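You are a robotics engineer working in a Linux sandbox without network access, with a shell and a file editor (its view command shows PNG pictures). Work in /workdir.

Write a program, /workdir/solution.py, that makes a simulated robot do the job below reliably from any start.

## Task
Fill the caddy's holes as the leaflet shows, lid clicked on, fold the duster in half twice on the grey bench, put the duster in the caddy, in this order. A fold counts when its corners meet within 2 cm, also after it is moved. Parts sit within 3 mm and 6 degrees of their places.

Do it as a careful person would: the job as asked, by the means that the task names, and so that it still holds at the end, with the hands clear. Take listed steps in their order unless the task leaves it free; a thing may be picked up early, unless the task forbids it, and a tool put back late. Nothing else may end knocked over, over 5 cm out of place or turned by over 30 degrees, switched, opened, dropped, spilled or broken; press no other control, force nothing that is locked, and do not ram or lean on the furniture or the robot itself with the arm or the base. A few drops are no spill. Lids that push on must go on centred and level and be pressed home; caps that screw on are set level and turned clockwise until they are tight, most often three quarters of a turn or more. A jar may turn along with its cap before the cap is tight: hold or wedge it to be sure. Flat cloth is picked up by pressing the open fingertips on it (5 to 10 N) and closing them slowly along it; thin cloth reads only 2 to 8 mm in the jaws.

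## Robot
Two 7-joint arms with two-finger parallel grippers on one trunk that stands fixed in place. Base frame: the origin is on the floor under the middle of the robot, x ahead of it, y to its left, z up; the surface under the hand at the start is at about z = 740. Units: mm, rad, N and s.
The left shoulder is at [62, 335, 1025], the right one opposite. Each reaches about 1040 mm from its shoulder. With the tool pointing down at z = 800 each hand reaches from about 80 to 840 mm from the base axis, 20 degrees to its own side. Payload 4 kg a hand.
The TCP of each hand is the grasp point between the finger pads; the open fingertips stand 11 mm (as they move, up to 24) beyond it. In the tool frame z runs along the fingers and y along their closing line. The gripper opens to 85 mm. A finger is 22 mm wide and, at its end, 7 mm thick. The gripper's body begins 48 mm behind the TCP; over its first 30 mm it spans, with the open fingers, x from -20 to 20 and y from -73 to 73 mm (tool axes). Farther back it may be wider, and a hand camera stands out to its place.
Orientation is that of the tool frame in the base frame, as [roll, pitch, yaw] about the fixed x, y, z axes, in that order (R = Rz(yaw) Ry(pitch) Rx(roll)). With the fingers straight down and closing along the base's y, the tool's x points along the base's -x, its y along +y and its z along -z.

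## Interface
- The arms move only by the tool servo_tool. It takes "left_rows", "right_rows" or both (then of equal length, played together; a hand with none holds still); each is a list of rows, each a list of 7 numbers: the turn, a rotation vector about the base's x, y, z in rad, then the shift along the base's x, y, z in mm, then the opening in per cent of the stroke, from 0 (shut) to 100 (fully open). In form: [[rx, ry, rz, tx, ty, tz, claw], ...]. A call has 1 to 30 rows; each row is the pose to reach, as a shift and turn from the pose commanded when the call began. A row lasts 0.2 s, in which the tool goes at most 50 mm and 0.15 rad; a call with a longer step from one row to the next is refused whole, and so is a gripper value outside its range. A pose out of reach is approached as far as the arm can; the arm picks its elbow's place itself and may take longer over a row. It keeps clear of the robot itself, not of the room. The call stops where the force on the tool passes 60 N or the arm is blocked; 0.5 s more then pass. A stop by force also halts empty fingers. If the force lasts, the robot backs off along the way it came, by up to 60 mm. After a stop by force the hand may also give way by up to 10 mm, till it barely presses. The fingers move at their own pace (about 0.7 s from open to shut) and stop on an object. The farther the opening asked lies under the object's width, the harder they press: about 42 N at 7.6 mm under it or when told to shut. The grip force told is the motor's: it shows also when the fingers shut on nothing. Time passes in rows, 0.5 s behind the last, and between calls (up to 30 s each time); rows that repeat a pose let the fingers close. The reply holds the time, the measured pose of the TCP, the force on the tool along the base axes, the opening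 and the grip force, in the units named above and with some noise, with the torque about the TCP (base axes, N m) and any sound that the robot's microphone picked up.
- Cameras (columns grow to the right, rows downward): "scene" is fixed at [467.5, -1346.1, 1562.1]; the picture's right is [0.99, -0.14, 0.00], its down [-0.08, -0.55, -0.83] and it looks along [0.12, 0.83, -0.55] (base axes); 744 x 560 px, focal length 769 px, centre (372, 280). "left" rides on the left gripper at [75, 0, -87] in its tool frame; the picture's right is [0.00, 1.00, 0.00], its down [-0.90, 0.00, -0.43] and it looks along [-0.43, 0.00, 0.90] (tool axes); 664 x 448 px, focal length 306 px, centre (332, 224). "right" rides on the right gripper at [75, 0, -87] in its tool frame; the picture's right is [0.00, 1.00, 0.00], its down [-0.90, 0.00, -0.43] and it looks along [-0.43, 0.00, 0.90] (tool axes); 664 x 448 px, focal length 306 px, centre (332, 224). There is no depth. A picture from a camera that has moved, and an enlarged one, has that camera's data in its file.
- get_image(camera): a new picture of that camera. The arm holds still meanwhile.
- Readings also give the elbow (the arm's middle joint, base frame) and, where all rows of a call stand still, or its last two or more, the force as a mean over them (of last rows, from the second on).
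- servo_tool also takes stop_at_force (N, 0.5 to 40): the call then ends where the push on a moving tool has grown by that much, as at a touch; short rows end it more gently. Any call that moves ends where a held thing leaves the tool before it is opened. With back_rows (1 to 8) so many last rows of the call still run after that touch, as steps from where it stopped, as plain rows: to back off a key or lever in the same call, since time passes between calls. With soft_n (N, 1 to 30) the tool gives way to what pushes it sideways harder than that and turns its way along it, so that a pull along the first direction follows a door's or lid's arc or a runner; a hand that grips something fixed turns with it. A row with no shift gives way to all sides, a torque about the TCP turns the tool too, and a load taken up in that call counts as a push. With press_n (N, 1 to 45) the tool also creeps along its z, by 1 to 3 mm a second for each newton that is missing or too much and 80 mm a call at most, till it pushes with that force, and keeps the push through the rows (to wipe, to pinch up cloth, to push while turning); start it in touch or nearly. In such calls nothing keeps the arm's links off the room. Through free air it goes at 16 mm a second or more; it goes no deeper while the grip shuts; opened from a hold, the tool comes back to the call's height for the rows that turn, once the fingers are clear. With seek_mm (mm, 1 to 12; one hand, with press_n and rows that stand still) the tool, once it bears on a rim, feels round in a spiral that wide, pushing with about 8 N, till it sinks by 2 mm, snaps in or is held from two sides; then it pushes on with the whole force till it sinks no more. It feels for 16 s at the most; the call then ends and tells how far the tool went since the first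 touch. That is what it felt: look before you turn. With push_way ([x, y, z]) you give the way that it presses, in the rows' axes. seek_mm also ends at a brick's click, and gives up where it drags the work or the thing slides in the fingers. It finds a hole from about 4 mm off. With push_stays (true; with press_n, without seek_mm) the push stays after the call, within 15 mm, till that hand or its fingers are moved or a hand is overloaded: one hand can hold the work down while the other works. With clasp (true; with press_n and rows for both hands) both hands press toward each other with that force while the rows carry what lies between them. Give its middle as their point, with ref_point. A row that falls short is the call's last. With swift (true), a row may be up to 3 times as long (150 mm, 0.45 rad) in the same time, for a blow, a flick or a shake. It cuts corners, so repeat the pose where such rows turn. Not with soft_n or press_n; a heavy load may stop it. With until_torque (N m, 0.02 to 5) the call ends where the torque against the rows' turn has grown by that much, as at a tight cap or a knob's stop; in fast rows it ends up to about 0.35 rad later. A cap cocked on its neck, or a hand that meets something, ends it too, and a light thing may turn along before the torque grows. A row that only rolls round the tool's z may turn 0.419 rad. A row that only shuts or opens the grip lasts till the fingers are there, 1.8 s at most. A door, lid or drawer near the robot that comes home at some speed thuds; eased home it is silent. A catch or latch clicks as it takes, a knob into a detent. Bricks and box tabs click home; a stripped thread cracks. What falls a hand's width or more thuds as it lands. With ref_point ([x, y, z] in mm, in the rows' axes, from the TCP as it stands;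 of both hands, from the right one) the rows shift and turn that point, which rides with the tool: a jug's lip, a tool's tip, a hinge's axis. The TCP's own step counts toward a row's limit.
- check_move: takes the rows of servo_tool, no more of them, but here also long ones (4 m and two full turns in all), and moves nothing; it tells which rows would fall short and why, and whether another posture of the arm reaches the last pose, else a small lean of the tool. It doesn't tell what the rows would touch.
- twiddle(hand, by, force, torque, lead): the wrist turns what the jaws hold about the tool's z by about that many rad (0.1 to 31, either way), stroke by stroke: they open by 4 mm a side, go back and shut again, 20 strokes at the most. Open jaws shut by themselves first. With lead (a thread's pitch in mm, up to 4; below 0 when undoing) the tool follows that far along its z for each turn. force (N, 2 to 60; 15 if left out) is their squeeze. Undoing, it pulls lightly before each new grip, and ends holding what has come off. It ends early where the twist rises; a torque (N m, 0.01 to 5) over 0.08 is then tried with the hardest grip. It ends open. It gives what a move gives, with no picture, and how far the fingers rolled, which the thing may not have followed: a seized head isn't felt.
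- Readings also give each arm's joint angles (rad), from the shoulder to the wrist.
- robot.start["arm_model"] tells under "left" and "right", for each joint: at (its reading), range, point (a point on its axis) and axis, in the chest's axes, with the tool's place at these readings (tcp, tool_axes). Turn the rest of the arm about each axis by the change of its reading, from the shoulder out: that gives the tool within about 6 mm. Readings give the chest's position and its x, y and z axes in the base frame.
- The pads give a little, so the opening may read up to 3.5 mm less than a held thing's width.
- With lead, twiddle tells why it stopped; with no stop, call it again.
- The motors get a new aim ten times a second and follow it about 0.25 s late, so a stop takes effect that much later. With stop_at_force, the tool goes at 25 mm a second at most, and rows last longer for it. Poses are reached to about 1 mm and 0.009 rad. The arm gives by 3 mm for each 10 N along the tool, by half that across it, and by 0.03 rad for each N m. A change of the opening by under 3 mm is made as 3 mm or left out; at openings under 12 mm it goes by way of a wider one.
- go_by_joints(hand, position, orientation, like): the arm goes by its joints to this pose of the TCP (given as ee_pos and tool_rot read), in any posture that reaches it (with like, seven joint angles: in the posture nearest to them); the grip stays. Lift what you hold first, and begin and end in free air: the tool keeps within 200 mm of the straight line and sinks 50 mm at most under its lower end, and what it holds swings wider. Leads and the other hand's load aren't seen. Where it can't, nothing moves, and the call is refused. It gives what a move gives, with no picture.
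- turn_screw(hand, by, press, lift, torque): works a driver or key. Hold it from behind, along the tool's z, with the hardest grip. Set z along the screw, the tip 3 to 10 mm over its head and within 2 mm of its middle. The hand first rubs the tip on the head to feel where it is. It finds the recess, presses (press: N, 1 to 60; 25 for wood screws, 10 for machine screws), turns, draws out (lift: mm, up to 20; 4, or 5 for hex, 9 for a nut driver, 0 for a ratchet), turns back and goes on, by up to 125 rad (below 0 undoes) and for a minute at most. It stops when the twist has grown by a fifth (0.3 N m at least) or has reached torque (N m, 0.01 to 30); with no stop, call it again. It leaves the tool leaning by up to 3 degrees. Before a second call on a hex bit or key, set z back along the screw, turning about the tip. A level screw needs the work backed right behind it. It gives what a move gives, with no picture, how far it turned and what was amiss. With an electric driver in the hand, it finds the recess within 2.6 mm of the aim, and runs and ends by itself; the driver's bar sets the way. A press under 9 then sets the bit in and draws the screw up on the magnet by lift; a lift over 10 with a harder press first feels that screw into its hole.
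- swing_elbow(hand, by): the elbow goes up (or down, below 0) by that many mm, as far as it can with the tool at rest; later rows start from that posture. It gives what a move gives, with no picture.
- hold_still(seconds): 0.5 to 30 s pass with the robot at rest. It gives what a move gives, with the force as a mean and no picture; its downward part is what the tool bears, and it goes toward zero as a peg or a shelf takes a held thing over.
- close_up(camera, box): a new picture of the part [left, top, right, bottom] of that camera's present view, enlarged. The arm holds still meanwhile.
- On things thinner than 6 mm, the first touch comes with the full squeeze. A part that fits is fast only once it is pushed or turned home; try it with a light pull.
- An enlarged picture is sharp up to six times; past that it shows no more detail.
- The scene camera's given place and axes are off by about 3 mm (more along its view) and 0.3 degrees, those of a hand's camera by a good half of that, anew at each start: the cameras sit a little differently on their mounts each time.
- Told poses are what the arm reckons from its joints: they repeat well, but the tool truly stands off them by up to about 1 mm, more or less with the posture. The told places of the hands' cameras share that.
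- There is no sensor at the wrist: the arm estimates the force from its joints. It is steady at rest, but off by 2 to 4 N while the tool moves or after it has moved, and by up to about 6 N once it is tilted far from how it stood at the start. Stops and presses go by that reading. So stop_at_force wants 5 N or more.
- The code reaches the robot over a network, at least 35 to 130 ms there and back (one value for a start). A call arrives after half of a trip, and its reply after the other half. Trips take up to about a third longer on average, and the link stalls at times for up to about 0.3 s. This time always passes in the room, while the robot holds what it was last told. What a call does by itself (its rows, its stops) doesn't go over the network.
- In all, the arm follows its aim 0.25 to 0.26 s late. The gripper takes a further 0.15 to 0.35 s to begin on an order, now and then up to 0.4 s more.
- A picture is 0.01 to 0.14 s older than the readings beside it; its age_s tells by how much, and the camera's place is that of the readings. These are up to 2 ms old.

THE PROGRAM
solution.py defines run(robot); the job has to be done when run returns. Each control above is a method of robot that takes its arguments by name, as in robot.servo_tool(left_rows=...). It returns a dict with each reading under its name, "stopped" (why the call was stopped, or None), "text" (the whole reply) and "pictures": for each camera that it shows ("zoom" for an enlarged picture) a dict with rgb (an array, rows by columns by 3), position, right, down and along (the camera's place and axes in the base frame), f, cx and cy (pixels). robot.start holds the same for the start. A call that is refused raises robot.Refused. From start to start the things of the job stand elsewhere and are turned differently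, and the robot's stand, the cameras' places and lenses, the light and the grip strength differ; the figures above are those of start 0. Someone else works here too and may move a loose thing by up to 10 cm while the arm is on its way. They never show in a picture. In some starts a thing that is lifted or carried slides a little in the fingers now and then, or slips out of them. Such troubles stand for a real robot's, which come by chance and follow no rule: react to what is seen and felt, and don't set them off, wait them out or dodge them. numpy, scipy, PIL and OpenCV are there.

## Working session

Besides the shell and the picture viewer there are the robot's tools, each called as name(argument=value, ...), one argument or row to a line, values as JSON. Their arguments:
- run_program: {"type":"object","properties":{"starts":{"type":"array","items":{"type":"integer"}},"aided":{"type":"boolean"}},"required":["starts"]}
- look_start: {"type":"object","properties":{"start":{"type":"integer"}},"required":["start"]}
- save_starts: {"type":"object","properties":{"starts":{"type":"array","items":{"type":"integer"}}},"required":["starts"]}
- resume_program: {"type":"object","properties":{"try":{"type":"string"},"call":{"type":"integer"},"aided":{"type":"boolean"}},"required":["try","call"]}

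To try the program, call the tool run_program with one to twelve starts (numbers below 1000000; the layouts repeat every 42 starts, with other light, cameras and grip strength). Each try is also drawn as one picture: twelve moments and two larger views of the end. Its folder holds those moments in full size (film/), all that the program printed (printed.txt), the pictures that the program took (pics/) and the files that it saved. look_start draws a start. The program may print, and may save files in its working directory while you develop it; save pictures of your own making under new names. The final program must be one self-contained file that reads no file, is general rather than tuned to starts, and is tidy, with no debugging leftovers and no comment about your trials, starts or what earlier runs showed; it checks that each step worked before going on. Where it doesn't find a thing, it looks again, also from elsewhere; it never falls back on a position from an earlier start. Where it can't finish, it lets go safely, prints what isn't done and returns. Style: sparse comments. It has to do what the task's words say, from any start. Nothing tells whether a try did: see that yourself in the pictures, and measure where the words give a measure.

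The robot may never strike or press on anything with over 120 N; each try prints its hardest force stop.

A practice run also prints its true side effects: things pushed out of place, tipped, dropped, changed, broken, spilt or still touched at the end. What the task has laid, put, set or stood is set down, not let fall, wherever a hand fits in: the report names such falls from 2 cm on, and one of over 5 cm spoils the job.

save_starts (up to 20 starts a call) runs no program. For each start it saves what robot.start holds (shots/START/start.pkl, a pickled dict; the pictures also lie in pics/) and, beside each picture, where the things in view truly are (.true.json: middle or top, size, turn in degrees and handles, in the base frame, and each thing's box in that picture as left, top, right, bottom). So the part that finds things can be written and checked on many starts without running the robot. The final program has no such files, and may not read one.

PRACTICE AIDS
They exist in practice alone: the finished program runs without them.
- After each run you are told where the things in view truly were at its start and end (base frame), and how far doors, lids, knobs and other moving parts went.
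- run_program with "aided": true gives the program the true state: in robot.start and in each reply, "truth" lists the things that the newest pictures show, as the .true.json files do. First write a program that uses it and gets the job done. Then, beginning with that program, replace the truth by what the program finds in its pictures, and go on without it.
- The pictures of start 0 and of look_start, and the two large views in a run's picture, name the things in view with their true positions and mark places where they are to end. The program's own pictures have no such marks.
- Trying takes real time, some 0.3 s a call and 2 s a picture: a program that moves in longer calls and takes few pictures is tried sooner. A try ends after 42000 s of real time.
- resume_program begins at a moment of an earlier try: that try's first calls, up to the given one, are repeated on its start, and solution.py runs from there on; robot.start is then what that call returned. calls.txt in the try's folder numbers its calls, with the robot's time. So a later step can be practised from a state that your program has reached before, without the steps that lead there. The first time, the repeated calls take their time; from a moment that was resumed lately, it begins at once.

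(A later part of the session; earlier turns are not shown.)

```bash
cd /workdir && cat src/c_world.py
```

```text
SIZES = {"can": (26.0, 42.0), "lid": (27.0, 11.0), "stick": (13.0, 56.0), "bar": (16.0, 62.0), "brush": (12.0, 83.0)}
# For each part: its width in the jaws, the height on it that is gripped, and how far the fingertips pass that.
GRIPS = {"can": (52.0, 30.0, 8.5), "lid": (53.5, 6.5, 4.2), "stick": (26.0, 40.0, 14.0),
         "bar": (24.0, 43.0, 15.0), "brush": (20.0, 39.0, 14.0)}
PARK = {hand: (np.array([385.0, 510.0 * SIDE[hand], 950.0]), tool_axes(0.0)) for hand in HANDS}


def nearer_hand(point):
    return "left" if point[1] > 0 else "right"


def hand_balls(width):
    """Balls (x, y, z, radius) that fill a hand, in its tool frame; the first sixteen are the pads."""
    half, tip = width / 2, fingertip(width)
    finger = [(x, half + 3, tip - z, 5) for x in (-6, 6) for z in (5, 14, 23, 32)]
    links = [(0, half + 7, tip - 26, 9), (0, 46, -78, 21), (0, 15, -68, 20), (55, 28, -148, 24)]
    links += [ball for x in (-6, 6) for ball in ((x, half + 18, tip - 50, 14), (x, half / 2 + 36, -56, 15))]
    body = [(80, 0, -97, 23), (-42, 0, -95, 24), (0, 0, -310, 56)] + [(0, 0, -z, 43) for z in range(118, 300, 32)]
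    mirrored = [[(x, y * side, z, r) for x, y, z, r in balls for side in (1, -1)] for balls in (finger, links)]
    return np.array(mirrored[0] + mirrored[1] + body, float)


def placed(balls, pos, axes):
    return np.c_[pos + balls[:, :3] @ axes.T, balls[:, 3]]


def forearm_balls(hand, joints):
    points = chain(hand, joints)[0]
    return np.c_[np.linspace(points[5], points[3], 6), np.linspace(55, 70, 6)]


def box_distance(*overhangs):
    overhangs = np.stack(np.broadcast_arrays(*overhangs))
    return np.linalg.norm(np.maximum(overhangs, 0), axis=0) + np.minimum(overhangs.max(0), 0)


def into(frame, points):
    """The two level coordinates of points in a frame given as x, y and yaw."""
    off = np.asarray(points)[..., :2] - frame[:2]
    return off @ way(frame[2]), off @ across(way(frame[2]))


def out_of(frame, points):
    points = np.array(points, float)
    points[..., :2] = frame[:2] + points[..., :2] @ np.array([way(frame[2]), across(way(frame[2]))])
    return points


def part_hull(name, origin, axes, margin=2.0):
    radius, height = SIZES[name]
    return origin + np.array([at((radius + margin) * way(a), z) for a in np.arange(0, 6.28, 0.4)
                              for z in (-margin, height + margin)]) @ axes.T


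def part_balls(name, origin, axes):
    radius, height = SIZES[name]
    if name in ("can", "lid"):
        balls = [(*(radius - 5) * way(a), z, 5) for a in np.arange(0, 6.28, 0.785) for z in (5, height - 5)]
    else:
        balls = [(0, 0, z, radius) for z in np.linspace(radius, height - radius, 4)]
    return placed(np.array(balls, float), origin, axes)


def is_lying(axes):
    return abs(axes[2, 2]) < 0.5


def resting(name, ground, lying):
    """Makes rows of x, y and yaw into poses of a part that stands, or lies with its top towards yaw."""
    width, height, _ = GRIPS[name]
    if lying:
        return standing(lambda rows: ground(rows) + width / 2, turn([0, math.pi / 2, 0]), height * UP)
    return standing(ground)


def pose_of(poses, row):
    origins, axes = poses(np.array([row], float))
    return origins[0], axes[0]


def row_of(name, origin, axes):
    return at(origin + GRIPS[name][1] * axes[:, 2], bearing(axes[:, 2 if is_lying(axes) else 0]))


class Workplace:
    """What stands where, and how the hands get about among it."""

    def __init__(self, rig):
        self.rig = rig
        self.bench = self.caddy = self.leaflet = None
        self.parts = {}
        self.heap = np.zeros((0, 2))

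    def bench_margin(self, points):
        u, v = into(self.bench, points)
        return np.minimum(BENCH_HALF[0] - np.abs(u), BENCH_HALF[1] - np.abs(v))

    def ground(self, points):
        """The height that a thing at these places rests on."""
        u, v = into(self.caddy, points)
        return np.where((np.abs(u) < 113) & (np.abs(v) < 155), np.where(v < -71, BLOCK_TOP, CADDY_FLOOR), BENCH_Z)

    def caddy_distance(self, points):
        u, v = into(self.caddy, points)
        tray = np.maximum(np.abs(u), np.abs(v - TRAY_MIDDLE[1]))
        return np.minimum(box_distance(np.abs(u) - 113, np.abs(v + 113) - 42, points[..., 2] - BLOCK_TOP),
                          box_distance(np.abs(tray - 109) - 4, points[..., 2] - TRAY_TOP))

    def leaflet_distance(self, points):
        u, v = into(self.leaflet, points)
        height = points[..., 2] - BENCH_Z
        return box_distance(np.abs(u) - 214, np.max([0.5 * height - 0.866 * (v + 104), height - 270, v - 100], 0))

    def room_on_bench(self, points):
        """How far these places on the bench are from its edges, the caddy and the leaflet."""
        u, v = into(self.caddy, points)
        p, q = into(self.leaflet, points)
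        return np.min([self.bench_margin(points), box_distance(np.abs(u) - 113, np.abs(v) - 155),
                       box_distance(np.abs(p) - 214, np.maximum(-104 - q, q - 400))], 0)

    def arm_balls(self, hand):
        rig = self.rig
        return np.r_[placed(hand_balls(rig.width(hand)), rig.pos(hand), rig.axes(hand)), forearm_balls(hand, rig.joints(hand))]

    def distances(self, points, skip=()):
        """How far these points are from anything but the bench, the duster and the skipped things."""
        u, v = into(self.bench, points)
        distances = [self.leaflet_distance(points), BENCH_HALF[0] + 50 - u, BENCH_HALF[1] + 180 - v]
        if "caddy" not in skip and self.caddy is not None:
            distances.append(self.caddy_distance(points))
        for name, (origin, axes) in self.parts.items():
            if name not in skip:
                radius, height = SIZES[name]
                x, y, z = ((points - origin) @ axes).T
                distances.append(box_distance(np.hypot(x, y) - radius, np.abs(z - height / 2) - height / 2))
        return np.min(distances, 0)

    def clearance(self, balls, skip=(), others=None):
        """The least of those distances for these balls, also from other balls."""
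        points = balls[:, :3]
        distances = self.distances(points, skip)
        if others is not None:
            distances = np.minimum(distances, (np.linalg.norm(points[:, None] - others[:, :3], axis=2) - others[:, 3]).min(1) - 25)
        return float((distances - balls[:, 3]).min())

    def heap_distance(self, balls):
        if not len(self.heap):
            return 999.0
        level = np.linalg.norm(balls[:, None, :2] - self.heap, axis=2).min(1)
        return float((box_distance(level - 4, balls[:, 2] - BENCH_Z - 60) - balls[:, 3]).min())

    def route(self, hand, pos, axes, balls, loaded):
        """The fault and the waypoints of the best way to a pose; a load stays low, over the bench and beside the duster."""
        rig = self.rig
        start, others = rig.pos(hand), self.arm_balls(OTHER[hand])

        def room(pose):
            now = placed(balls, *pose)
            return min(self.clearance(now, others=others), self.heap_distance(now) + 10)

        def ease(joints):
            return min(self.clearance(forearm_balls(hand, joints), others=others) - 10, 60 * (1.25 - joint_strain(joints)))

        def footing(pose):
            below = at(pose[0] + 20 * pose[1][:, 2], BENCH_Z)
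            return min(self.bench_margin(below), self.heap_distance(np.array([[*below, 0]])))

        ends = (start, rig.axes(hand)), (pos, axes)
        wanted = min(12.0 if loaded else 18.0, min(map(room, ends)) - 1)
        sure, easy = min(40.0, min(map(footing, ends)) - 1), min(0.0, ease(rig.joints(hand)) - 3)
        halfway, half_turned = next(rig.legs(hand, [(pos, axes)]))[0](0.5)
        outward = unit((halfway - SHOULDER[hand])[:2])
        upright = tool_axes(split_axes(half_turned)[0])
        best = math.inf, None
        for height, (radius, turned) in itertools.product(
                (0, 860, 915, 970, 1050), ((0, None), (520, half_turned), (400, half_turned), (630, half_turned), (520, upright))):
            goals = [(at(start, height), None)] * bool(height > start[2] + 5)
            if radius:
                goals.append((at(SHOULDER[hand][:2] + radius * outward, max(height, halfway[2])), turned))
            goals += [(at(pos, height), axes)] * bool(height > pos[2] + 5) + [(pos, axes)]
            poses = rig.poses_along(hand, goals)
            fault = max(0, wanted - min(map(room, poses)))
            if loaded:
                fault += max(0, sure - min(map(footing, poses))) / 20
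            if fault < best[0] - 0.1:
                fault += max(0, easy - min(map(ease, rehearse(hand, rig.joints(hand), poses))))
            if fault < best[0] - 0.1:
                best = fault, goals
            if fault < 0.1:
                break
        return best

    def travel(self, hand, pos, axes, claw=None, load=None):
        """Brings a hand through free air to a pose; load is balls in its tool frame."""
        rig = self.rig
        loaded = load is not None
        balls = np.concatenate([hand_balls(max(rig.width(hand), claw or 0))] + [load] * loaded)
        if rig.is_at(hand, pos, axes, 1.0) and claw in (None, rig.claw[hand]):
            return
        for attempt in range(3):
            if attempt == 2 and not loaded:
                self.unwind(hand)
            self.straighten(hand, 40 if attempt == 0 else 2)
            fault, goals = self.route(hand, pos, axes, balls, loaded)
            fault > 4 and note("ROUTE fault", hand, attempt, float(fault), pos, rig.joints(hand))
            if fault > (4, 8, 16)[attempt]:
                continue
            held = rig.width(hand)
            rig.follow({hand: goals}, {hand: claw}, 140 if loaded else 185)
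            if loaded and rig.width(hand) < (held - 2.5 if held > 10 else 0.5):
                raise Failed("the load left the fingers")
            if rig.is_at(hand, pos, axes):
                return
        raise Failed(f"the {hand} hand did not reach its place")

    def straighten(self, hand, sag):
        """Brings an arm's elbow back up if it has sunk by more than sag."""
        rig = self.rig
        top = chain(hand, plain_posture(hand, rig.pos(hand), rig.axes(hand)))[0][3, 2]
        sunk = top - chain(hand, rig.joints(hand))[0][3, 2]
        if sunk > sag:
            with contextlib.suppress(Failed):
                rig.call("swing_elbow", hand=hand, by=float(sunk))

    def unwind(self, hand):
        """Lifts an empty hand well clear and brings its arm back into the plain posture."""
        rig, pos, home = self.rig, self.rig.pos(hand), np.array([460.0, 310.0 * SIDE[hand], 1060.0])
        rig.follow({hand: [(at(pos, max(pos[2], 890)), None), (at((2 * pos + home) / 3, 1020), None)]})
        with contextlib.suppress(Failed):
            rig.unwind(hand, home, tool_axes(0.0))

    def park(self, hand):
        if norm(self.rig.pos(hand) - PARK[hand][0]) > 10:
            self.travel(hand, *PARK[hand], claw=STROKE)

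    def unload(self, hand):
        """Lowers what a hand holds till it touches, and lets go of it there."""
        rig = self.rig
        if rig.is_loaded(hand):
            rig.move(hand, at(rig.pos(hand), BENCH_Z + 20), speed=25, stop_at_force=8)
            rig.jaws({hand: min(rig.width(hand) + 12, STROKE)}, 3)
            rig.shift(hand, 90 * UP)

    def viewpoint(self, hand, point, height, unlike, slant):
        """A pose from which a hand's camera looks down on a point at a slant, away from the given camera places."""
        outward = bearing(point - SHOULDER[hand])
        now = split_axes(self.rig.axes(hand))[0]
        others, balls = self.arm_balls(OTHER[hand]), hand_balls(STROKE)
        best = None
        for swing, pitch, scale in itertools.product(np.arange(-2.4, 2.5, 0.4), (-0.25, 0, 0.2, 0.45, 0.7), (1, 0.75)):
            axes = tool_axes(outward + swing, pitch)
            sight = axes @ CAMERA_AXES @ [0, -0.27, 1]
            camera = point + sight * scale * height / sight[2]
            pos = camera - axes @ CAMERA_AT
            effort = strain(hand, pos, axes)
            cost = effort + 20 * max(effort - 0.9, 0) + (4 + 20 * norm(slant)) * norm(sight[:2] - slant) ** 2 + 3 * (1 - scale)
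            cost += 0.2 * abs(wrap(outward + swing - now)) + sum(max(0, 3 - norm(camera - u) / 50) for u in unlike)
            if best is None or cost < best[0]:
                cost += max(0, 25 - self.clearance(placed(balls, pos, axes), others=others))
            if best is None or cost < best[0]:
                best = cost, pos, axes
        return best[1:]

    def overlook(self, point, height=420.0, unlike=(), slant=(0, 0)):
        point = at(point, BENCH_Z)
        hand = nearer_hand(point)
        if abs(self.rig.pos(OTHER[hand])[1] - point[1]) < 330:
            self.park(OTHER[hand])
        self.travel(hand, *self.viewpoint(hand, point, height, unlike, slant), claw=STROKE)
        return self.picture(hand)

    def picture(self, camera):
        view = self.rig.look(camera)
        view.balance(self.rig.cast.get(camera), self.bench_box())
        corners = lattice(*[(-0.9, 0.9)] * 3)
        balls = np.concatenate([self.arm_balls(hand) for hand in HANDS if hand != camera])
        return view.without([ball[:3] + ball[3] * corners for ball in balls])

    def bench_box(self):
        return self.bench[:2] - BENCH_HALF, self.bench[:2] + [60, BENCH_HALF[1]]

    def survey(self):
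        """Finds the bench, the leaflet and the caddy, and returns views of the bench."""
        rig = self.rig
        first = [rig.view_of(camera, rig.robot.start["pictures"][camera]) for camera in HANDS]
        views = []
        for x, y in ((530, 330), (560, 170), (500, 450)):
            rig.follow({hand: [(at((x, y * SIDE[hand]), 1075), tool_axes(0.0, 0.15))] for hand in HANDS})
            views += [rig.look(hand) for hand in HANDS]
            wide = first + views + [rig.look("scene")]
            if self.find_furniture(wide[:-1], wide[-1]):
                break
        else:
            raise Failed("the bench and the leaflet were not found")
        for view in wide:
            view.balance(None, self.bench_box())
        for hand, view in zip(HANDS, views[-2:]):
            rig.cast[hand] = view.cast
            rig.mount[hand] = mount_offset([view, rig.peer(hand, rig.pos(hand), 45)], rig.width(hand))
        rig.cast["scene"] = wide[-1].cast
        views += [self.overlook(self.bench[:2] + [-170, y]) for y in (380, -40)]
        if not self.find_caddy(wide + views[-2:]):
            self.seek_caddy()
        self.find_heap(views)
        return views

    def find_furniture(self, hand_views, scene_view):
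        views = hand_views + [scene_view]
        rows = lattice(np.arange(450, 1000, 7), np.arange(-550, 550, 7), [0])
        x = search(bench_shape(), views, standing(), rows, (1, 1, 0), 5, 2)[0][0]
        rows = lattice([x], np.arange(-550, 550, 1.5), [0])
        ends = np.prod([bench_end_shape(side).score(hand_views, *standing()(rows), 2.5) for side in (1, -1)], 0) ** 0.5
        self.bench, bench_score = refine(bench_shape(), views, standing(), rows[ends.argmax()], (1, 1, 0.001), 3, 2)
        rows = lattice(np.arange(0, 320, 20), np.arange(-440, 440, 20), np.arange(-2.17, -0.9, 0.12)) + self.bench
        self.leaflet, leaflet_score = search(leaflet_shape(), views, standing(), rows, (1, 1, 0.005), 10, 2)
        note("furniture", self.bench, bench_score, ends.max(), self.leaflet, leaflet_score)
        return min(bench_score, ends.max()) > 0.25 and leaflet_score > 0.24

    def find_caddy(self, views):
        rows = lattice(np.arange(-270, 220, 16), np.arange(-540, 540, 16), np.arange(0, 6.28, 0.175)) + self.bench
        found, score = search(caddy_shape(), views, standing(), rows, (1, 1, 0.008), 8, 1.5)
        note("caddy", found, score)
        if score > 0.35:
            self.set_caddy(found)
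        return score > 0.35

    def seek_caddy(self):
        places = [self.bench[:2] + [-120, y] for y in (-330, -100, 150, 400)]
        for place in places if self.caddy is None else [self.caddy[:2]] + places:
            if self.find_caddy([self.overlook(place)]):
                return
        raise Failed("the caddy was not found")

    def set_caddy(self, frame):
        """Takes the caddy's new place, with the parts that are in it."""
        for name, (origin, axes) in self.parts.items():
            u, v = into(self.caddy, origin)
            if abs(u) < 113 and abs(v) < 155:
                self.parts[name] = out_of(frame, [u, v, origin[2]]), turn((frame[2] - self.caddy[2]) * UP) @ axes
        self.caddy = np.array(frame[:3])

    def find_heap(self, views):
        places = out_of(self.bench, lattice(np.arange(-380, 300, 6), np.arange(-640, 640, 6), [BENCH_Z + 14]))
        seen = sum(view.shows(places).astype(int) for view in views)
        yellow = sum(sample(view.yellow() * view.open, view.project(places)) for view in views)
        self.heap = places[(yellow > 0.6 * seen) & (seen > 0), :2]

    def hulls(self, but=()):
        """Points round the leaflet and round each known part."""
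        board = [leaflet_point(x, rise) for x in (-218, 218) for rise in (-0.03, 1.02)] + [(218, 104, 0), (-218, 104, 0)]
        parts = [part_hull(name, *pose) for name, pose in self.parts.items() if name not in but]
        return [out_of(self.leaflet, np.add(board, BENCH_Z * UP))] + parts

    def spot_part(self, name, views, places, doubted, lying=False):
        """The score and the pose of the best match of a part round these places, where no part but a doubted one is."""
        yaws = np.arange(0, 6.28, 0.314) if lying else (0, 0.52, 1.05) if name == "bar" else (0,)
        middles, rows = np.c_[places[:, :2], self.ground(places) + 10], np.zeros((0, 3))
        for yaw in yaws:
            reach = at(lying * SIZES[name][1] / 4 * way(yaw), 0)
            free = np.minimum(self.distances(middles + reach, doubted), self.distances(middles - reach, doubted)) > -5
            rows = np.r_[rows, middles[free] * [1, 1, 0] + yaw * UP]
        if not len(rows):
            raise Failed(f"there is no room for the {name} here")
        poses, spin = resting(name, self.ground, lying), 0.04 if lying else 0.07 * (name == "bar")
        views = [view.without(self.hulls(doubted), self.heap) for view in views]

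        def trust(row):
            return 1 if self.clearance(part_balls(name, *pose_of(poses, row)), doubted) > -14 else 0.6

        row, score = search(SHAPES[name], views, poses, rows, (1, 1, spin), 3, 1.2, 3 + 3 * lying, trust)
        note("spot", name, lying, row, score)
        return score, pose_of(poses, row)

    def find_parts(self, views):
        places = out_of(self.bench, lattice(np.arange(-345, 260, 4), np.arange(-605, 605, 4)))
        places = places[self.room_on_bench(places) > 5]
        views = [view.without([out_of(self.caddy, lattice((-115, 115), (-157, 157), (BENCH_Z, TRAY_TOP)))]) for view in views]
        readings = []
        for tins in itertools.permutations(("can", "lid")):
            self.parts, total = {}, 0.0
            for name in ("bar", *tins, "stick", "brush"):
                score, pose = self.spot_part(name, views, places, [name])
                if score > 0.33:
                    self.parts[name], total = pose, total + score
            readings.append((total, self.parts))
        self.parts = max(readings, key=lambda reading: reading[0])[1]

    def seek_part(self, name, near, empty):
        """Looks for a part, standing or lying, first near a place and then all over, but not at the empty spots."""
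        middles = [self.bench[:2] + [x, y] for x in (-200, 20) for y in (0, 380, -380)]
        middles = middles if near is None else [near[:2]] + middles
        for doubted, middle in itertools.product(([name], PARTS[PARTS.index(name):]), middles):
            with contextlib.suppress(Failed):
                views = [self.overlook(middle, 360)]
                views.append(self.overlook(middle, 360, [views[0].origin]))
                places = at(middle, BENCH_Z + 15) + lattice(np.arange(-220, 221, 4), np.arange(-240, 241, 4), [0])
                pixels = np.array([view.project(places) for view in views])
                inside = np.all((pixels > 35) & (pixels < views[0].size - 35), 2).any(0) & (self.bench_margin(places) > 8)
                for spot in empty:
                    inside &= np.linalg.norm(places[:, :2] - spot, axis=1) > 14
                rests = (False,) if name == "lid" else (False, True)
                matches = [self.spot_part(name, views, places[inside], doubted, lying) for lying in rests]
                score, pose = max(matches, key=lambda match: match[0])
                if score > 0.33 and all(norm(row_of(name, *pose)[:2] - spot) > 8 for spot in empty):
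                    for other in doubted:
                        if other in self.parts and norm(self.parts[other][0] - pose[0]) < 22:
                            del self.parts[other]
                    self.parts[name] = pose
                    return
        raise Failed(f"the {name} was not found")
```

```bash
cd /workdir && cat src/a_motion.py; cat dev/aids.py; cat tmp/stub_full.py; cat tmp/stub_fill.py
```

```text
import collections
import contextlib
import copy
import itertools
import math

import cv2
import numpy as np
from scipy import ndimage, optimize
from scipy.spatial.transform import Rotation

HANDS = ("left", "right")
OTHER = {"left": "right", "right": "left"}
SIDE = {"left": 1.0, "right": -1.0}
SHOULDER = {"left": np.array([60.0, 330.0, 1025.0]), "right": np.array([60.0, -330.0, 1025.0])}
UPPER_ARM, FOREARM, WRIST_TO_TCP = 421.0, 314.5, 309.5
WRIST_REACH = 712.0
MAST_ROOM = 95.0
STROKE = 85.0
CAMERA_AT = np.array([75.0, 0.0, -87.3])
CAMERA_AXES = np.array([[0.0, 1.0, 0.0], [-0.9022, 0.0, -0.4313], [-0.4313, 0.0, 0.9022]]).T
BENCH_Z = 740.0
UP = np.array([0.0, 0.0, 1.0])


class Failed(Exception):
    """A step that did not work."""


def unit(v):
    v = np.asarray(v, float)
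    return v / max(norm(v), 1e-9)


def norm(v):
    return math.hypot(*v)


def wrap(a, period=2 * math.pi):
    return (a + period / 2) % period - period / 2


def at(xy, z):
    return np.array([xy[0], xy[1], z], float)


def way(angle):
    return np.array([math.cos(angle), math.sin(angle)])


def bearing(v):
    return math.atan2(v[1], v[0])


def across(v):
    return np.array([-v[1], v[0]])


def turn(vector):
    return Rotation.from_rotvec(vector).as_matrix()


def tool_axes(heading, pitch=0.0):
    """Fingers down with the camera towards heading; pitch swings the fingertips that way."""
    c, s, cp, sp = math.cos(heading), math.sin(heading), math.cos(pitch), math.sin(pitch)
    return np.array([[c * cp, s, c * sp], [s * cp, -c, s * sp], [sp, 0.0, -cp]])


def leaning(heading, lean):
    """Like tool_axes, with the fingertips swung along the level vector lean by its length."""
    return turn([lean[1], -lean[0], 0.0]) @ tool_axes(heading)


def split_axes(axes):
    """The heading and the lean of a tool orientation."""
    z = axes[:, 2]
    lean = unit(z[:2]) * math.atan2(norm(z[:2]), -z[2])
    return math.atan2(axes[1, 0] + axes[0, 1], axes[0, 0] - axes[1, 1]), lean


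def wrist_of(hand, pos, axes):
    return np.asarray(pos) - WRIST_TO_TCP * axes[:, 2] - SHOULDER[hand]


def wrist_roll(hand, pos, axes, joints=None):
    """How far the camera is turned from pointing away from the shoulder."""
    spin, bend, roll = (plain_posture(hand, pos, axes) if joints is None else joints)[4:]
    rough = -SIDE[hand] * (roll + spin * max(math.cos(bend), 0))
    return rough + wrap(split_axes(axes)[0] - bearing(wrist_of(hand, pos, axes)) - rough)


def hinge(index, angle):
    """The turn of one joint: even joints roll about the link, odd ones bend it."""
    c, s = math.cos(angle), math.sin(angle)
    return np.array([[c, 0, s], [0, 1, 0], [-s, 0, c]] if index % 2 else [[c, -s, 0], [s, c, 0], [0, 0, 1]])


def senses(hand):
    return np.array([-SIDE[hand], 1, SIDE[hand], 1, SIDE[hand], 1, SIDE[hand]])


def chain(hand, joints):
    """The places and axes of an arm's joints, and the pose of its tool."""
    frame, point, points, axes = np.eye(3), SHOULDER[hand], [], []
    for index, (sense, length) in enumerate(zip(senses(hand), (0, 0, UPPER_ARM, 0, FOREARM, 0, WRIST_TO_TCP))):
        points.append(point)
        axes.append(sense * frame[:, 2 - index % 2])
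        frame = frame @ hinge(index, sense * joints[index])
        point = point + length * frame[:, 2]
    return np.array(points), np.array(axes), point, frame * [-1, -1, 1]


def rehearse(hand, joints, poses):
    """The postures that an arm takes on its way through these closely spaced poses."""
    postures = []
    for pos, axes in poses:
        for _ in range(2):
            points, hinges, tcp, tool = chain(hand, joints)
            jacobian = np.r_[np.cross(hinges, tcp - points).T / 1000, hinges.T]
            error = np.r_[(pos - tcp) / 1000, np.cross(tool.T, axes.T).sum(0) / 2]
            joints = joints + jacobian.T @ np.linalg.solve(jacobian @ jacobian.T + 1e-4 * np.eye(6), error)
        postures.append(joints)
    return postures


def ball_joint(frame):
    """The roll, bend and roll that make up a turn."""
    return bearing(frame[:, 2]), math.acos(max(-1, min(1, frame[2, 2]))), math.atan2(frame[2, 1], -frame[2, 0])


def plain_posture(hand, pos, axes, swivel=0.0):
    """The joint angles for a pose with the elbow straight up, or swung outward by swivel."""
    wrist = wrist_of(hand, pos, axes)
    span, rise = norm(wrist), math.atan2(wrist[2], norm(wrist[:2]))
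    lift, dip = (math.acos(max(-1, min(1, (a * a + span * span - b * b) / (2 * a * span))))
                 for a, b in ((UPPER_ARM, FOREARM), (FOREARM, UPPER_ARM)))
    shoulder = bearing(wrist), math.pi / 2 - rise - lift, 0
    upper = hinge(0, shoulder[0]) @ hinge(1, shoulder[1])
    if swivel:
        upper = turn(-SIDE[hand] * swivel * unit(wrist)) @ upper
        shoulder = ball_joint(upper)
    return senses(hand) * [*shoulder, lift + dip, *ball_joint((upper @ hinge(1, lift + dip)).T @ axes * [-1, -1, 1])]


def backhand_posture(hand, pos, axes, swivel):
    """Like plain_posture, with the wrist bent the other way."""
    return wrap(plain_posture(hand, pos, axes, swivel) * [1, 1, 1, 1, 1, -1, 1] + [0, 0, 0, 0, math.pi, 0, math.pi])


def joint_strain(joints):
    """Zero for an easy posture, one or more near the end of a joint's range or with a joint stretched straight."""
    swing, _, twist, elbow, spin, bend, roll = joints
    return max(0.0, 1 + max((0.51 - elbow) / 0.53, (elbow - 2.46) / 0.14, (0.2 - bend) / 0.25, (bend - 1.96) / 0.2,
                            (abs(roll) - 2.6) / 0.7, (max(abs(spin), abs(twist), abs(swing) + 0.6) - 2.5) / 0.8))


def strain(hand, pos, axes):
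    wrist, joints = wrist_of(hand, pos, axes), plain_posture(hand, pos, axes)
    return max(joint_strain(joints), 1 + (norm(wrist) - WRIST_REACH) / 70, 1 + (170 - norm(wrist[:2])) / 60,
               1 + (0.06 - joints[1]) / 0.15, 1 + (MAST_ROOM - norm((wrist + SHOULDER[hand])[:2])) / 60)


def fingertip(width):
    """How far the fingertips stand beyond the TCP at this opening."""
    return math.sqrt(57.15 ** 2 - (width / 2 - 4.9) ** 2) - 32.4


def eased(count):
    t = np.arange(1, count + 1) / count
    return 0.5 * t + 0.25 * (1 - np.cos(math.pi * t))


class Rig:
    """The robot's arms and cameras, in absolute poses and millimetres of opening."""

    def __init__(self, robot):
        self.robot = robot
        self.state = dict(robot.start)
        self.claw = {hand: STROKE for hand in HANDS}
        self.mount = {hand: np.zeros(3) for hand in HANDS}
        self.cast = {}
        self.lens = {}
        self.sounds = ""

    def call(self, name, **arguments):
        try:
            reply = getattr(self.robot, name)(**arguments)
        except self.robot.Refused as refusal:
            raise Failed(f"the robot refused {name}") from refusal
        self.state.update(reply)
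        self.sounds += str(reply.get("heard", ""))
        return reply

    def pos(self, hand):
        return np.array(self.state[hand + "_ee_pos"], float)

    def axes(self, hand):
        return Rotation.from_euler("xyz", self.state[hand + "_tool_rot"]).as_matrix()

    def width(self, hand):
        return self.state[hand + "_width"]

    def is_loaded(self, hand):
        return self.width(hand) > self.claw[hand] + 4

    def force(self, hand):
        return np.array(self.state[hand + "_ft_force"], float)

    def joints(self, hand):
        return np.array(self.state[hand + "_joint angles"], float)

    def roll(self, hand):
        return wrist_roll(hand, self.pos(hand), self.axes(hand), self.joints(hand))

    def play(self, tracks, **options):
        """Runs lists of (position, axes, opening), one for each hand, at five a second."""
        count = len(next(iter(tracks.values())))
        origin = {hand: (self.pos(hand), self.axes(hand)) for hand in tracks}
        for first in range(0, count, 30):
            rows = {}
            for hand, track in tracks.items():
                pos, axes = origin[hand]
                part = track[first:first + 30]
                rows[hand + "_rows"] = [
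                    [*map(float, Rotation.from_matrix(r @ axes.T).as_rotvec()), *map(float, p - pos),
                     float(np.clip(100 * w / STROKE, 0, 100))] for p, r, w in part]
                origin[hand] = part[-1][:2]
                self.claw[hand] = part[-1][2]
            reply = self.call("servo_tool", **rows, **options)
            if reply["stopped"]:
                break
        return reply

    def leg(self, hand, start, goal, roll):
        """The straight way between two poses that keeps the wrist in range, and its length in rows."""
        heading, lean = split_axes(start[1])
        goal_heading, goal_lean = split_axes(goal[1])
        swing = wrap(bearing(wrist_of(hand, *goal)) - bearing(wrist_of(hand, *start)))
        rough = wrist_roll(hand, *goal) - roll + swing
        spin = wrap(goal_heading - heading)
        if abs(spin) > 0.15 and self.joints(hand)[5] > -0.3:
            spin = rough + wrap(spin - rough)

        def pose(t):
            return start[0] + t * (goal[0] - start[0]), leaning(heading + t * spin, lean + t * (goal_lean - lean))
        return pose, norm(goal[0] - start[0]), abs(spin) + norm(goal_lean - lean)

    def legs(self, hand, goals):
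        start, roll = (self.pos(hand), self.axes(hand)), self.roll(hand)
        for pos, axes in goals:
            goal = start[0] if pos is None else np.asarray(pos, float), start[1] if axes is None else axes
            yield self.leg(hand, start, goal, roll)
            start, roll = goal, wrist_roll(hand, *goal) if axes is not None else roll

    def poses_along(self, hand, goals):
        return [pose(t) for pose, length, angle in self.legs(hand, goals)
                for t in np.linspace(0, 1, 2 + int(length / 20 + angle / 0.2))]

    def follow(self, routes, claws=None, speed=185.0, **options):
        """Takes the hands together through their lists of (position, axes); None keeps what a hand has."""
        tracks = {hand: [] for hand in routes}
        claws = {**self.claw, **{hand: w for hand, w in (claws or {}).items() if w is not None}}
        for legs in zip(*(self.legs(hand, goals) for hand, goals in routes.items())):
            count = max(math.ceil(max(length / (0.2 * speed), angle / 0.112, 1)) for _, length, angle in legs)
            for hand, (pose, _, _) in zip(routes, legs):
                tracks[hand] += [(*pose(t), claws[hand]) for t in eased(count)]
        return self.play(tracks, **options)

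    def reach(self, routes, claws=None, speed=185.0):
        """Like follow, where the hands have to arrive."""
        self.follow(routes, claws, speed)
        if not all(self.is_at(hand, *poses[-1], 12) for hand, poses in routes.items()):
            raise Failed("the hands did not reach their places")

    def move(self, hand, pos=None, axes=None, claw=None, **options):
        return self.follow({hand: [(pos, axes)]}, {hand: claw}, **options)

    def shift(self, hand, by, **options):
        return self.move(hand, self.pos(hand) + by, **options)

    def jaws(self, openings, rows=1, **options):
        """Takes the jaws of each hand to an opening, evenly over so many rows."""
        tracks = {hand: [(self.pos(hand), self.axes(hand), w)
                         for w in np.linspace(self.claw[hand], goal, rows + 1)[1:]]
                  for hand, goal in openings.items()}
        return self.play({hand: track + track[-1:] * 2 for hand, track in tracks.items()}, **options)

    def look(self, camera, box=None):
        if box is None:
            picture = self.call("get_image", camera=camera)["pictures"][camera]
        else:
            picture = self.call("close_up", camera=camera, box=[int(b) for b in box])["pictures"]["zoom"]
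        return self.view_of(camera, picture)

    def peer(self, hand, point, radius):
        """An enlarged picture from a hand of what lies round a point."""
        local = CAMERA_AXES.T @ (self.axes(hand).T @ (point - self.pos(hand)) - CAMERA_AT)
        lens = self.lens[hand]
        half = np.minimum(lens.size / lens.size[1] * max(radius * lens.f / local[2], 40), lens.size / 2)
        middle = np.clip(lens.f * local[:2] / local[2] + lens.centre, half, lens.size - half)
        return self.look(hand, [*(middle - half), *(middle + half)])

    def unwind(self, hand, pos, axes, posture=None):
        """Goes to a pose by the joints, into a posture or else with the elbow up."""
        posture = plain_posture(hand, pos, axes) if posture is None else posture
        self.call("go_by_joints", hand=hand, position=[float(p) for p in pos], like=posture.tolist(),
                  orientation=[float(a) for a in Rotation.from_matrix(axes).as_euler("xyz")])

    def is_at(self, hand, pos, axes, within=6.0):
        return norm(self.pos(hand) - pos) < within and Rotation.from_matrix(self.axes(hand) @ axes.T).magnitude() < 0.05

    def view_of(self, camera, picture):
        view = View(picture, self.cast.get(camera))
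        if camera in HANDS:
            view.ride(self.pos(camera), self.axes(camera), self.width(camera), self.mount[camera])
            self.lens.setdefault(camera, view)
        return view
import time as _time, pickle as _pickle
np.set_printoptions(precision=1,suppress=True,linewidth=200)
def truth(rig,name):
    for t in rig.state.get('truth') or []:
        if t['name']==name: return t
def corners(rig):
    t=truth(rig,'duster')
    return None if t is None else np.array(t['own_corners'])
def zoom_scene(rig,p,r=250):
    v=View(rig.robot.start['pictures']['scene']) if 'scene' in rig.robot.start['pictures'] else View(_pickle.load(open('/workdir/shots/%d/start.pkl'%(startno()%42),'rb'))['pictures']['scene'])
    rig._sv=v
    c=v.project(p); s=r*v.f/norm(p-v.origin)
    return rig.look('scene',[max(0,c[0]-s*1.33),max(0,c[1]-s),min(744,c[0]+s*1.33),min(560,c[1]+s)])
def show(rig,tag):
    t=truth(rig,'duster')
    print(tag,'t=%.0f'%rig.state['clock'],'real %.0f'%(_time.time()-_T0),'w',rig.width('left'),rig.width('right'),None if t is None else (np.array(t['own_corners']).astype(int).tolist(),t['lies_open'],{k:v for k,v in t.items() if k not in('name','centre','corners','own_corners','lies_open','box')}),rig.state['stopped'] or '')
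_T0=_time.time()
_RIG=[None]
def note(*a):
    r=_RIG[0]
    s=' '.join(('%.2f'%x if isinstance(x,float) else np.array2string(x,precision=2 if abs(x).max()<20 else 1) if isinstance(x,np.ndarray) and x.size else str(x)) for x in a).replace('\n','')
    if r is None: print(s); return
    with open('notes.txt','a') as f: f.write('[%d t%.0f] %s\n'%(getattr(r,'_n',0),r.state.get('clock',0),s))
_STD=('clock','left_','right_','chest','left joints','right joints','taken')
_call0=Rig.call
def _call(self,name,**a):
    _RIG[0]=self; self._n=getattr(self,'_n',0)+1; t0=_time.time()
    try: r=_call0(self,name,**a)
    except Exception as e:
        note('REFUSED',name,str(e.__cause__)[:300]); raise
    extra=' | '.join(l for l in r['text'].split('\n') if not l.startswith(_STD) and 'times; it has' not in l and not (l.startswith('hardest press') and l==getattr(self,'_hp',None)))
    for l in r['text'].split('\n'):
        if l.startswith('hardest press'): self._hp=l
    hs=[h for h in HANDS if h+'_rows' in a or a.get('hand')==h]
    with open('trace.txt','a') as f:
        f.write('%d t%.1f (%.0fs) %s %s '%(self._n,self.state['clock'],_time.time()-_T0,name,{k:(len(v) if k.endswith('_rows') and isinstance(v,list) else v) for k,v in a.items()}))
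        for h in hs:
            hd,ln=split_axes(self.axes(h)); f.write('%s %s hd%.0f lean%s w%.1f F%s J%s '%(h[0],self.pos(h),math.degrees(hd),np.round(np.degrees(ln)),self.width(h),self.force(h),np.array(self.state[h+'_joint angles'])))
        t=truth(self,'duster')
        if t and hs: f.write(' C%s'%np.array(t['own_corners']).astype(int).tolist())
        f.write(' '+extra+'\n')
    if extra and 'changed by as much as was asked' not in extra and not (extra.startswith('stops so far') and '|' not in extra): note('  >>',extra[:260])
    if 'camera' in a:
        c=a['camera']
        with open('views.pkl','ab') as f: _pickle.dump((self._n,c,(self.pos(c),self.axes(c),self.width(c),self.mount[c]) if c in HANDS else None,self.cast.get(c),{k:v for k,v in self.state.items() if k not in('pictures','text','arm_model')}),f)
    return r
Rig.call=_call
def checkpoint(place,tag,extra=None):
    r=place.rig
    _pickle.dump(dict(n=r._n,extra=extra,sig=np.r_[r.pos('left'),r.pos('right'),r.state['clock']],lens={h:__import__('types').SimpleNamespace(size=v.size,f=v.f,centre=v.centre) for h,v in r.lens.items()},claw=r.claw,mount=r.mount,cast=r.cast,place={k:v for k,v in place.__dict__.items() if k!='rig'}),open('cp_%s.pkl'%tag,'wb'))
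    note('CHECKPOINT',tag)
TN={'can':'blue polish can','lid':'can lid','stick':'white lime stick','bar':'red rouge bar','brush':'dabbing brush'}
def true_hold(rig,hand,name,origin,axes):
    t=truth(rig,TN[name])
    if not t: return ''
    d=np.array(t['centre'])-origin-SIZES[name][1]/2*axes[:,2]
    return 'TRUE(tool) %s tilt %s pitch %.1f'%(rig.axes(hand).T@d,t['tilt'],rig.axes(hand)[2,0])
def restore(robot):
    import glob
    for f in sorted(glob.glob('/workdir/runs/*/cp_*.pkl'))[::-1]:
        d=_pickle.load(open(f,'rb'))
        if 'sig' in d and abs(np.array(d['sig'])-np.r_[robot.start['left_ee_pos'],robot.start['right_ee_pos'],robot.start['clock']]).max()<2.5:
            r=Rig(robot); r.claw,r.mount,r.cast,r.lens,r._n=d['claw'],d['mount'],d['cast'],d['lens'],d['n']
            p=Workplace(r); p.__dict__.update(d['place']); p.extra=d.get('extra'); _RIG[0]=r; note('restored',f); return p
def cnote(c,tag):
    t=truth(c.rig,'duster'); k=np.array(t['own_corners'])
    note(tag,k.astype(int).tolist(),'sides',[int(norm(k[i]-k[i-1])) for i in range(4)],'open',t['lies_open'],'top',t['top_z'],'w',c.rig.width('left'),c.rig.width('right'))
def startno():
    import os,re
    return int(re.search(r'start(\d+)',os.getcwd()).group(1))

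def tipinfo(rig,t):
    k=corners(rig); d=np.linalg.norm(k[:,:2]-t[:2],axis=1); j=int(d.argmin())
    return (j,int(d[j]))
def expno():
    n=int(open('/workdir/tmp/exp').read()); open('/workdir/tmp/exp','w').write(str(n+1)); return n
def true_gap(rig,folds):
    k=corners(rig); D=np.linalg.norm(k[:,None]-k,axis=2)
    return float(D.max() if folds==2 else min(max(D[0,1],D[2,3]),max(D[0,3],D[1,2])))
class Enough(Exception): pass
def dev_neat(d,outline,frame,size):
    rig=d.rig; d.count=getattr(d,'count',0)+1; tray=d.place.ground(frame)!=BENCH_Z
    checkpoint(d.place,'f%d_%d'%(d.folds+tray,d.count),{k:v for k,v in d.__dict__.items() if k in('middle','folds','open_way')})
    g=true_gap(rig,d.folds) if d.folds else 0
    note('NEAT',d.folds+tray,size,float(outline.area/size.prod()),True,'gap',g)
    print('%d:%s'%(d.folds+tray,'%d'%g if d.folds else '%.2f'%(outline.area/CLOTH**2)),end=' ')
    if d.folds+tray<3 and (_time.time()-_T0>DEV_LIMIT+600*(d.folds>0 and g<20) ): raise Enough()
def dev_gap(d,corner,z,est):
    note('SEEN',d.folds,corner,z,est,true_gap(d.rig,d.folds)); print('(%.0f)'%est,end=' ')
def dev_filled(place):
    print('filled',end=' | '); checkpoint(place,'filled')
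DEV_LIMIT=2700
import builtins as _b
def print(*a,**k):
    if not (a and 'trying again' in str(a[0])): _b.print(*a,**k)
def dev_held(h):
    for hd in HANDS:
        if h.rig.claw[hd]<3: h.rig.peer(hd,h.tip(hd),50)
    cnote(h,'HELD %s %s'%(h.tip('left'),h.tip('right')))
def dev_trouble(d,t):
    note('TROUBLE',t); d.troubles=getattr(d,'troubles',[])+[str(t)]
    if len(d.troubles)>7 and len(set(d.troubles[-8:]))==1: raise Enough()
def tz(rig,name):
    t=truth(rig,TN[name]); return t and (t['centre'][2],t.get('tilt'))
def dev_passes(d,o,chosen=None):
    T=o.tips(); d.kinds={'C':list(d.corner_pairs(o,T)),'H':d.hem_pairs(o,T)}
    if chosen is not None and chosen.spots:
        k=[k for k,v in d.kinds.items() if any(np.allclose(p.start,chosen.start) for p in v)][0]; print(k,end=' ')
        note('KINDS',k,*['%s %.1f'%(k,min([p.cost for p in v],default=99)) for k,v in d.kinds.items()])
def dev_say(t): print(t,end=' '); note('SAY',t)
def dev_glance(d,o,hand):
    d.rig.peer(hand,at(o.middle,CLOTH_Z),230)
    cnote(d,'LOOK 0 area %.2f GLANCE'%(o.area/CLOTH**2)); print('%.2f'%(o.area/CLOTH**2),end=' ')
import os; os.environ['OPENBLAS_NUM_THREADS']='1'
import sys; sys.path.insert(0,'/workdir/dev')
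import load; load.load(globals())
_run=run
def run(robot):
    try:
        if robot.start['clock']<1: return _run(robot)
        place=restore(robot)
        d=Duster(place); d.__dict__.update(place.extra or {})
        d.put_away()
    except Enough: pass
import os; os.environ['OPENBLAS_NUM_THREADS']='1'
import sys; sys.path.insert(0,'/workdir/dev')
import load; load.load(globals())
def run(robot):
    place=Workplace(Rig(robot)); place.extra=None
    place.find_parts(place.survey())
    f=Filler(place); f.fill()
    for h in HANDS: place.park(h)
    checkpoint(place,'filled'); print(len(f.fitted))
```

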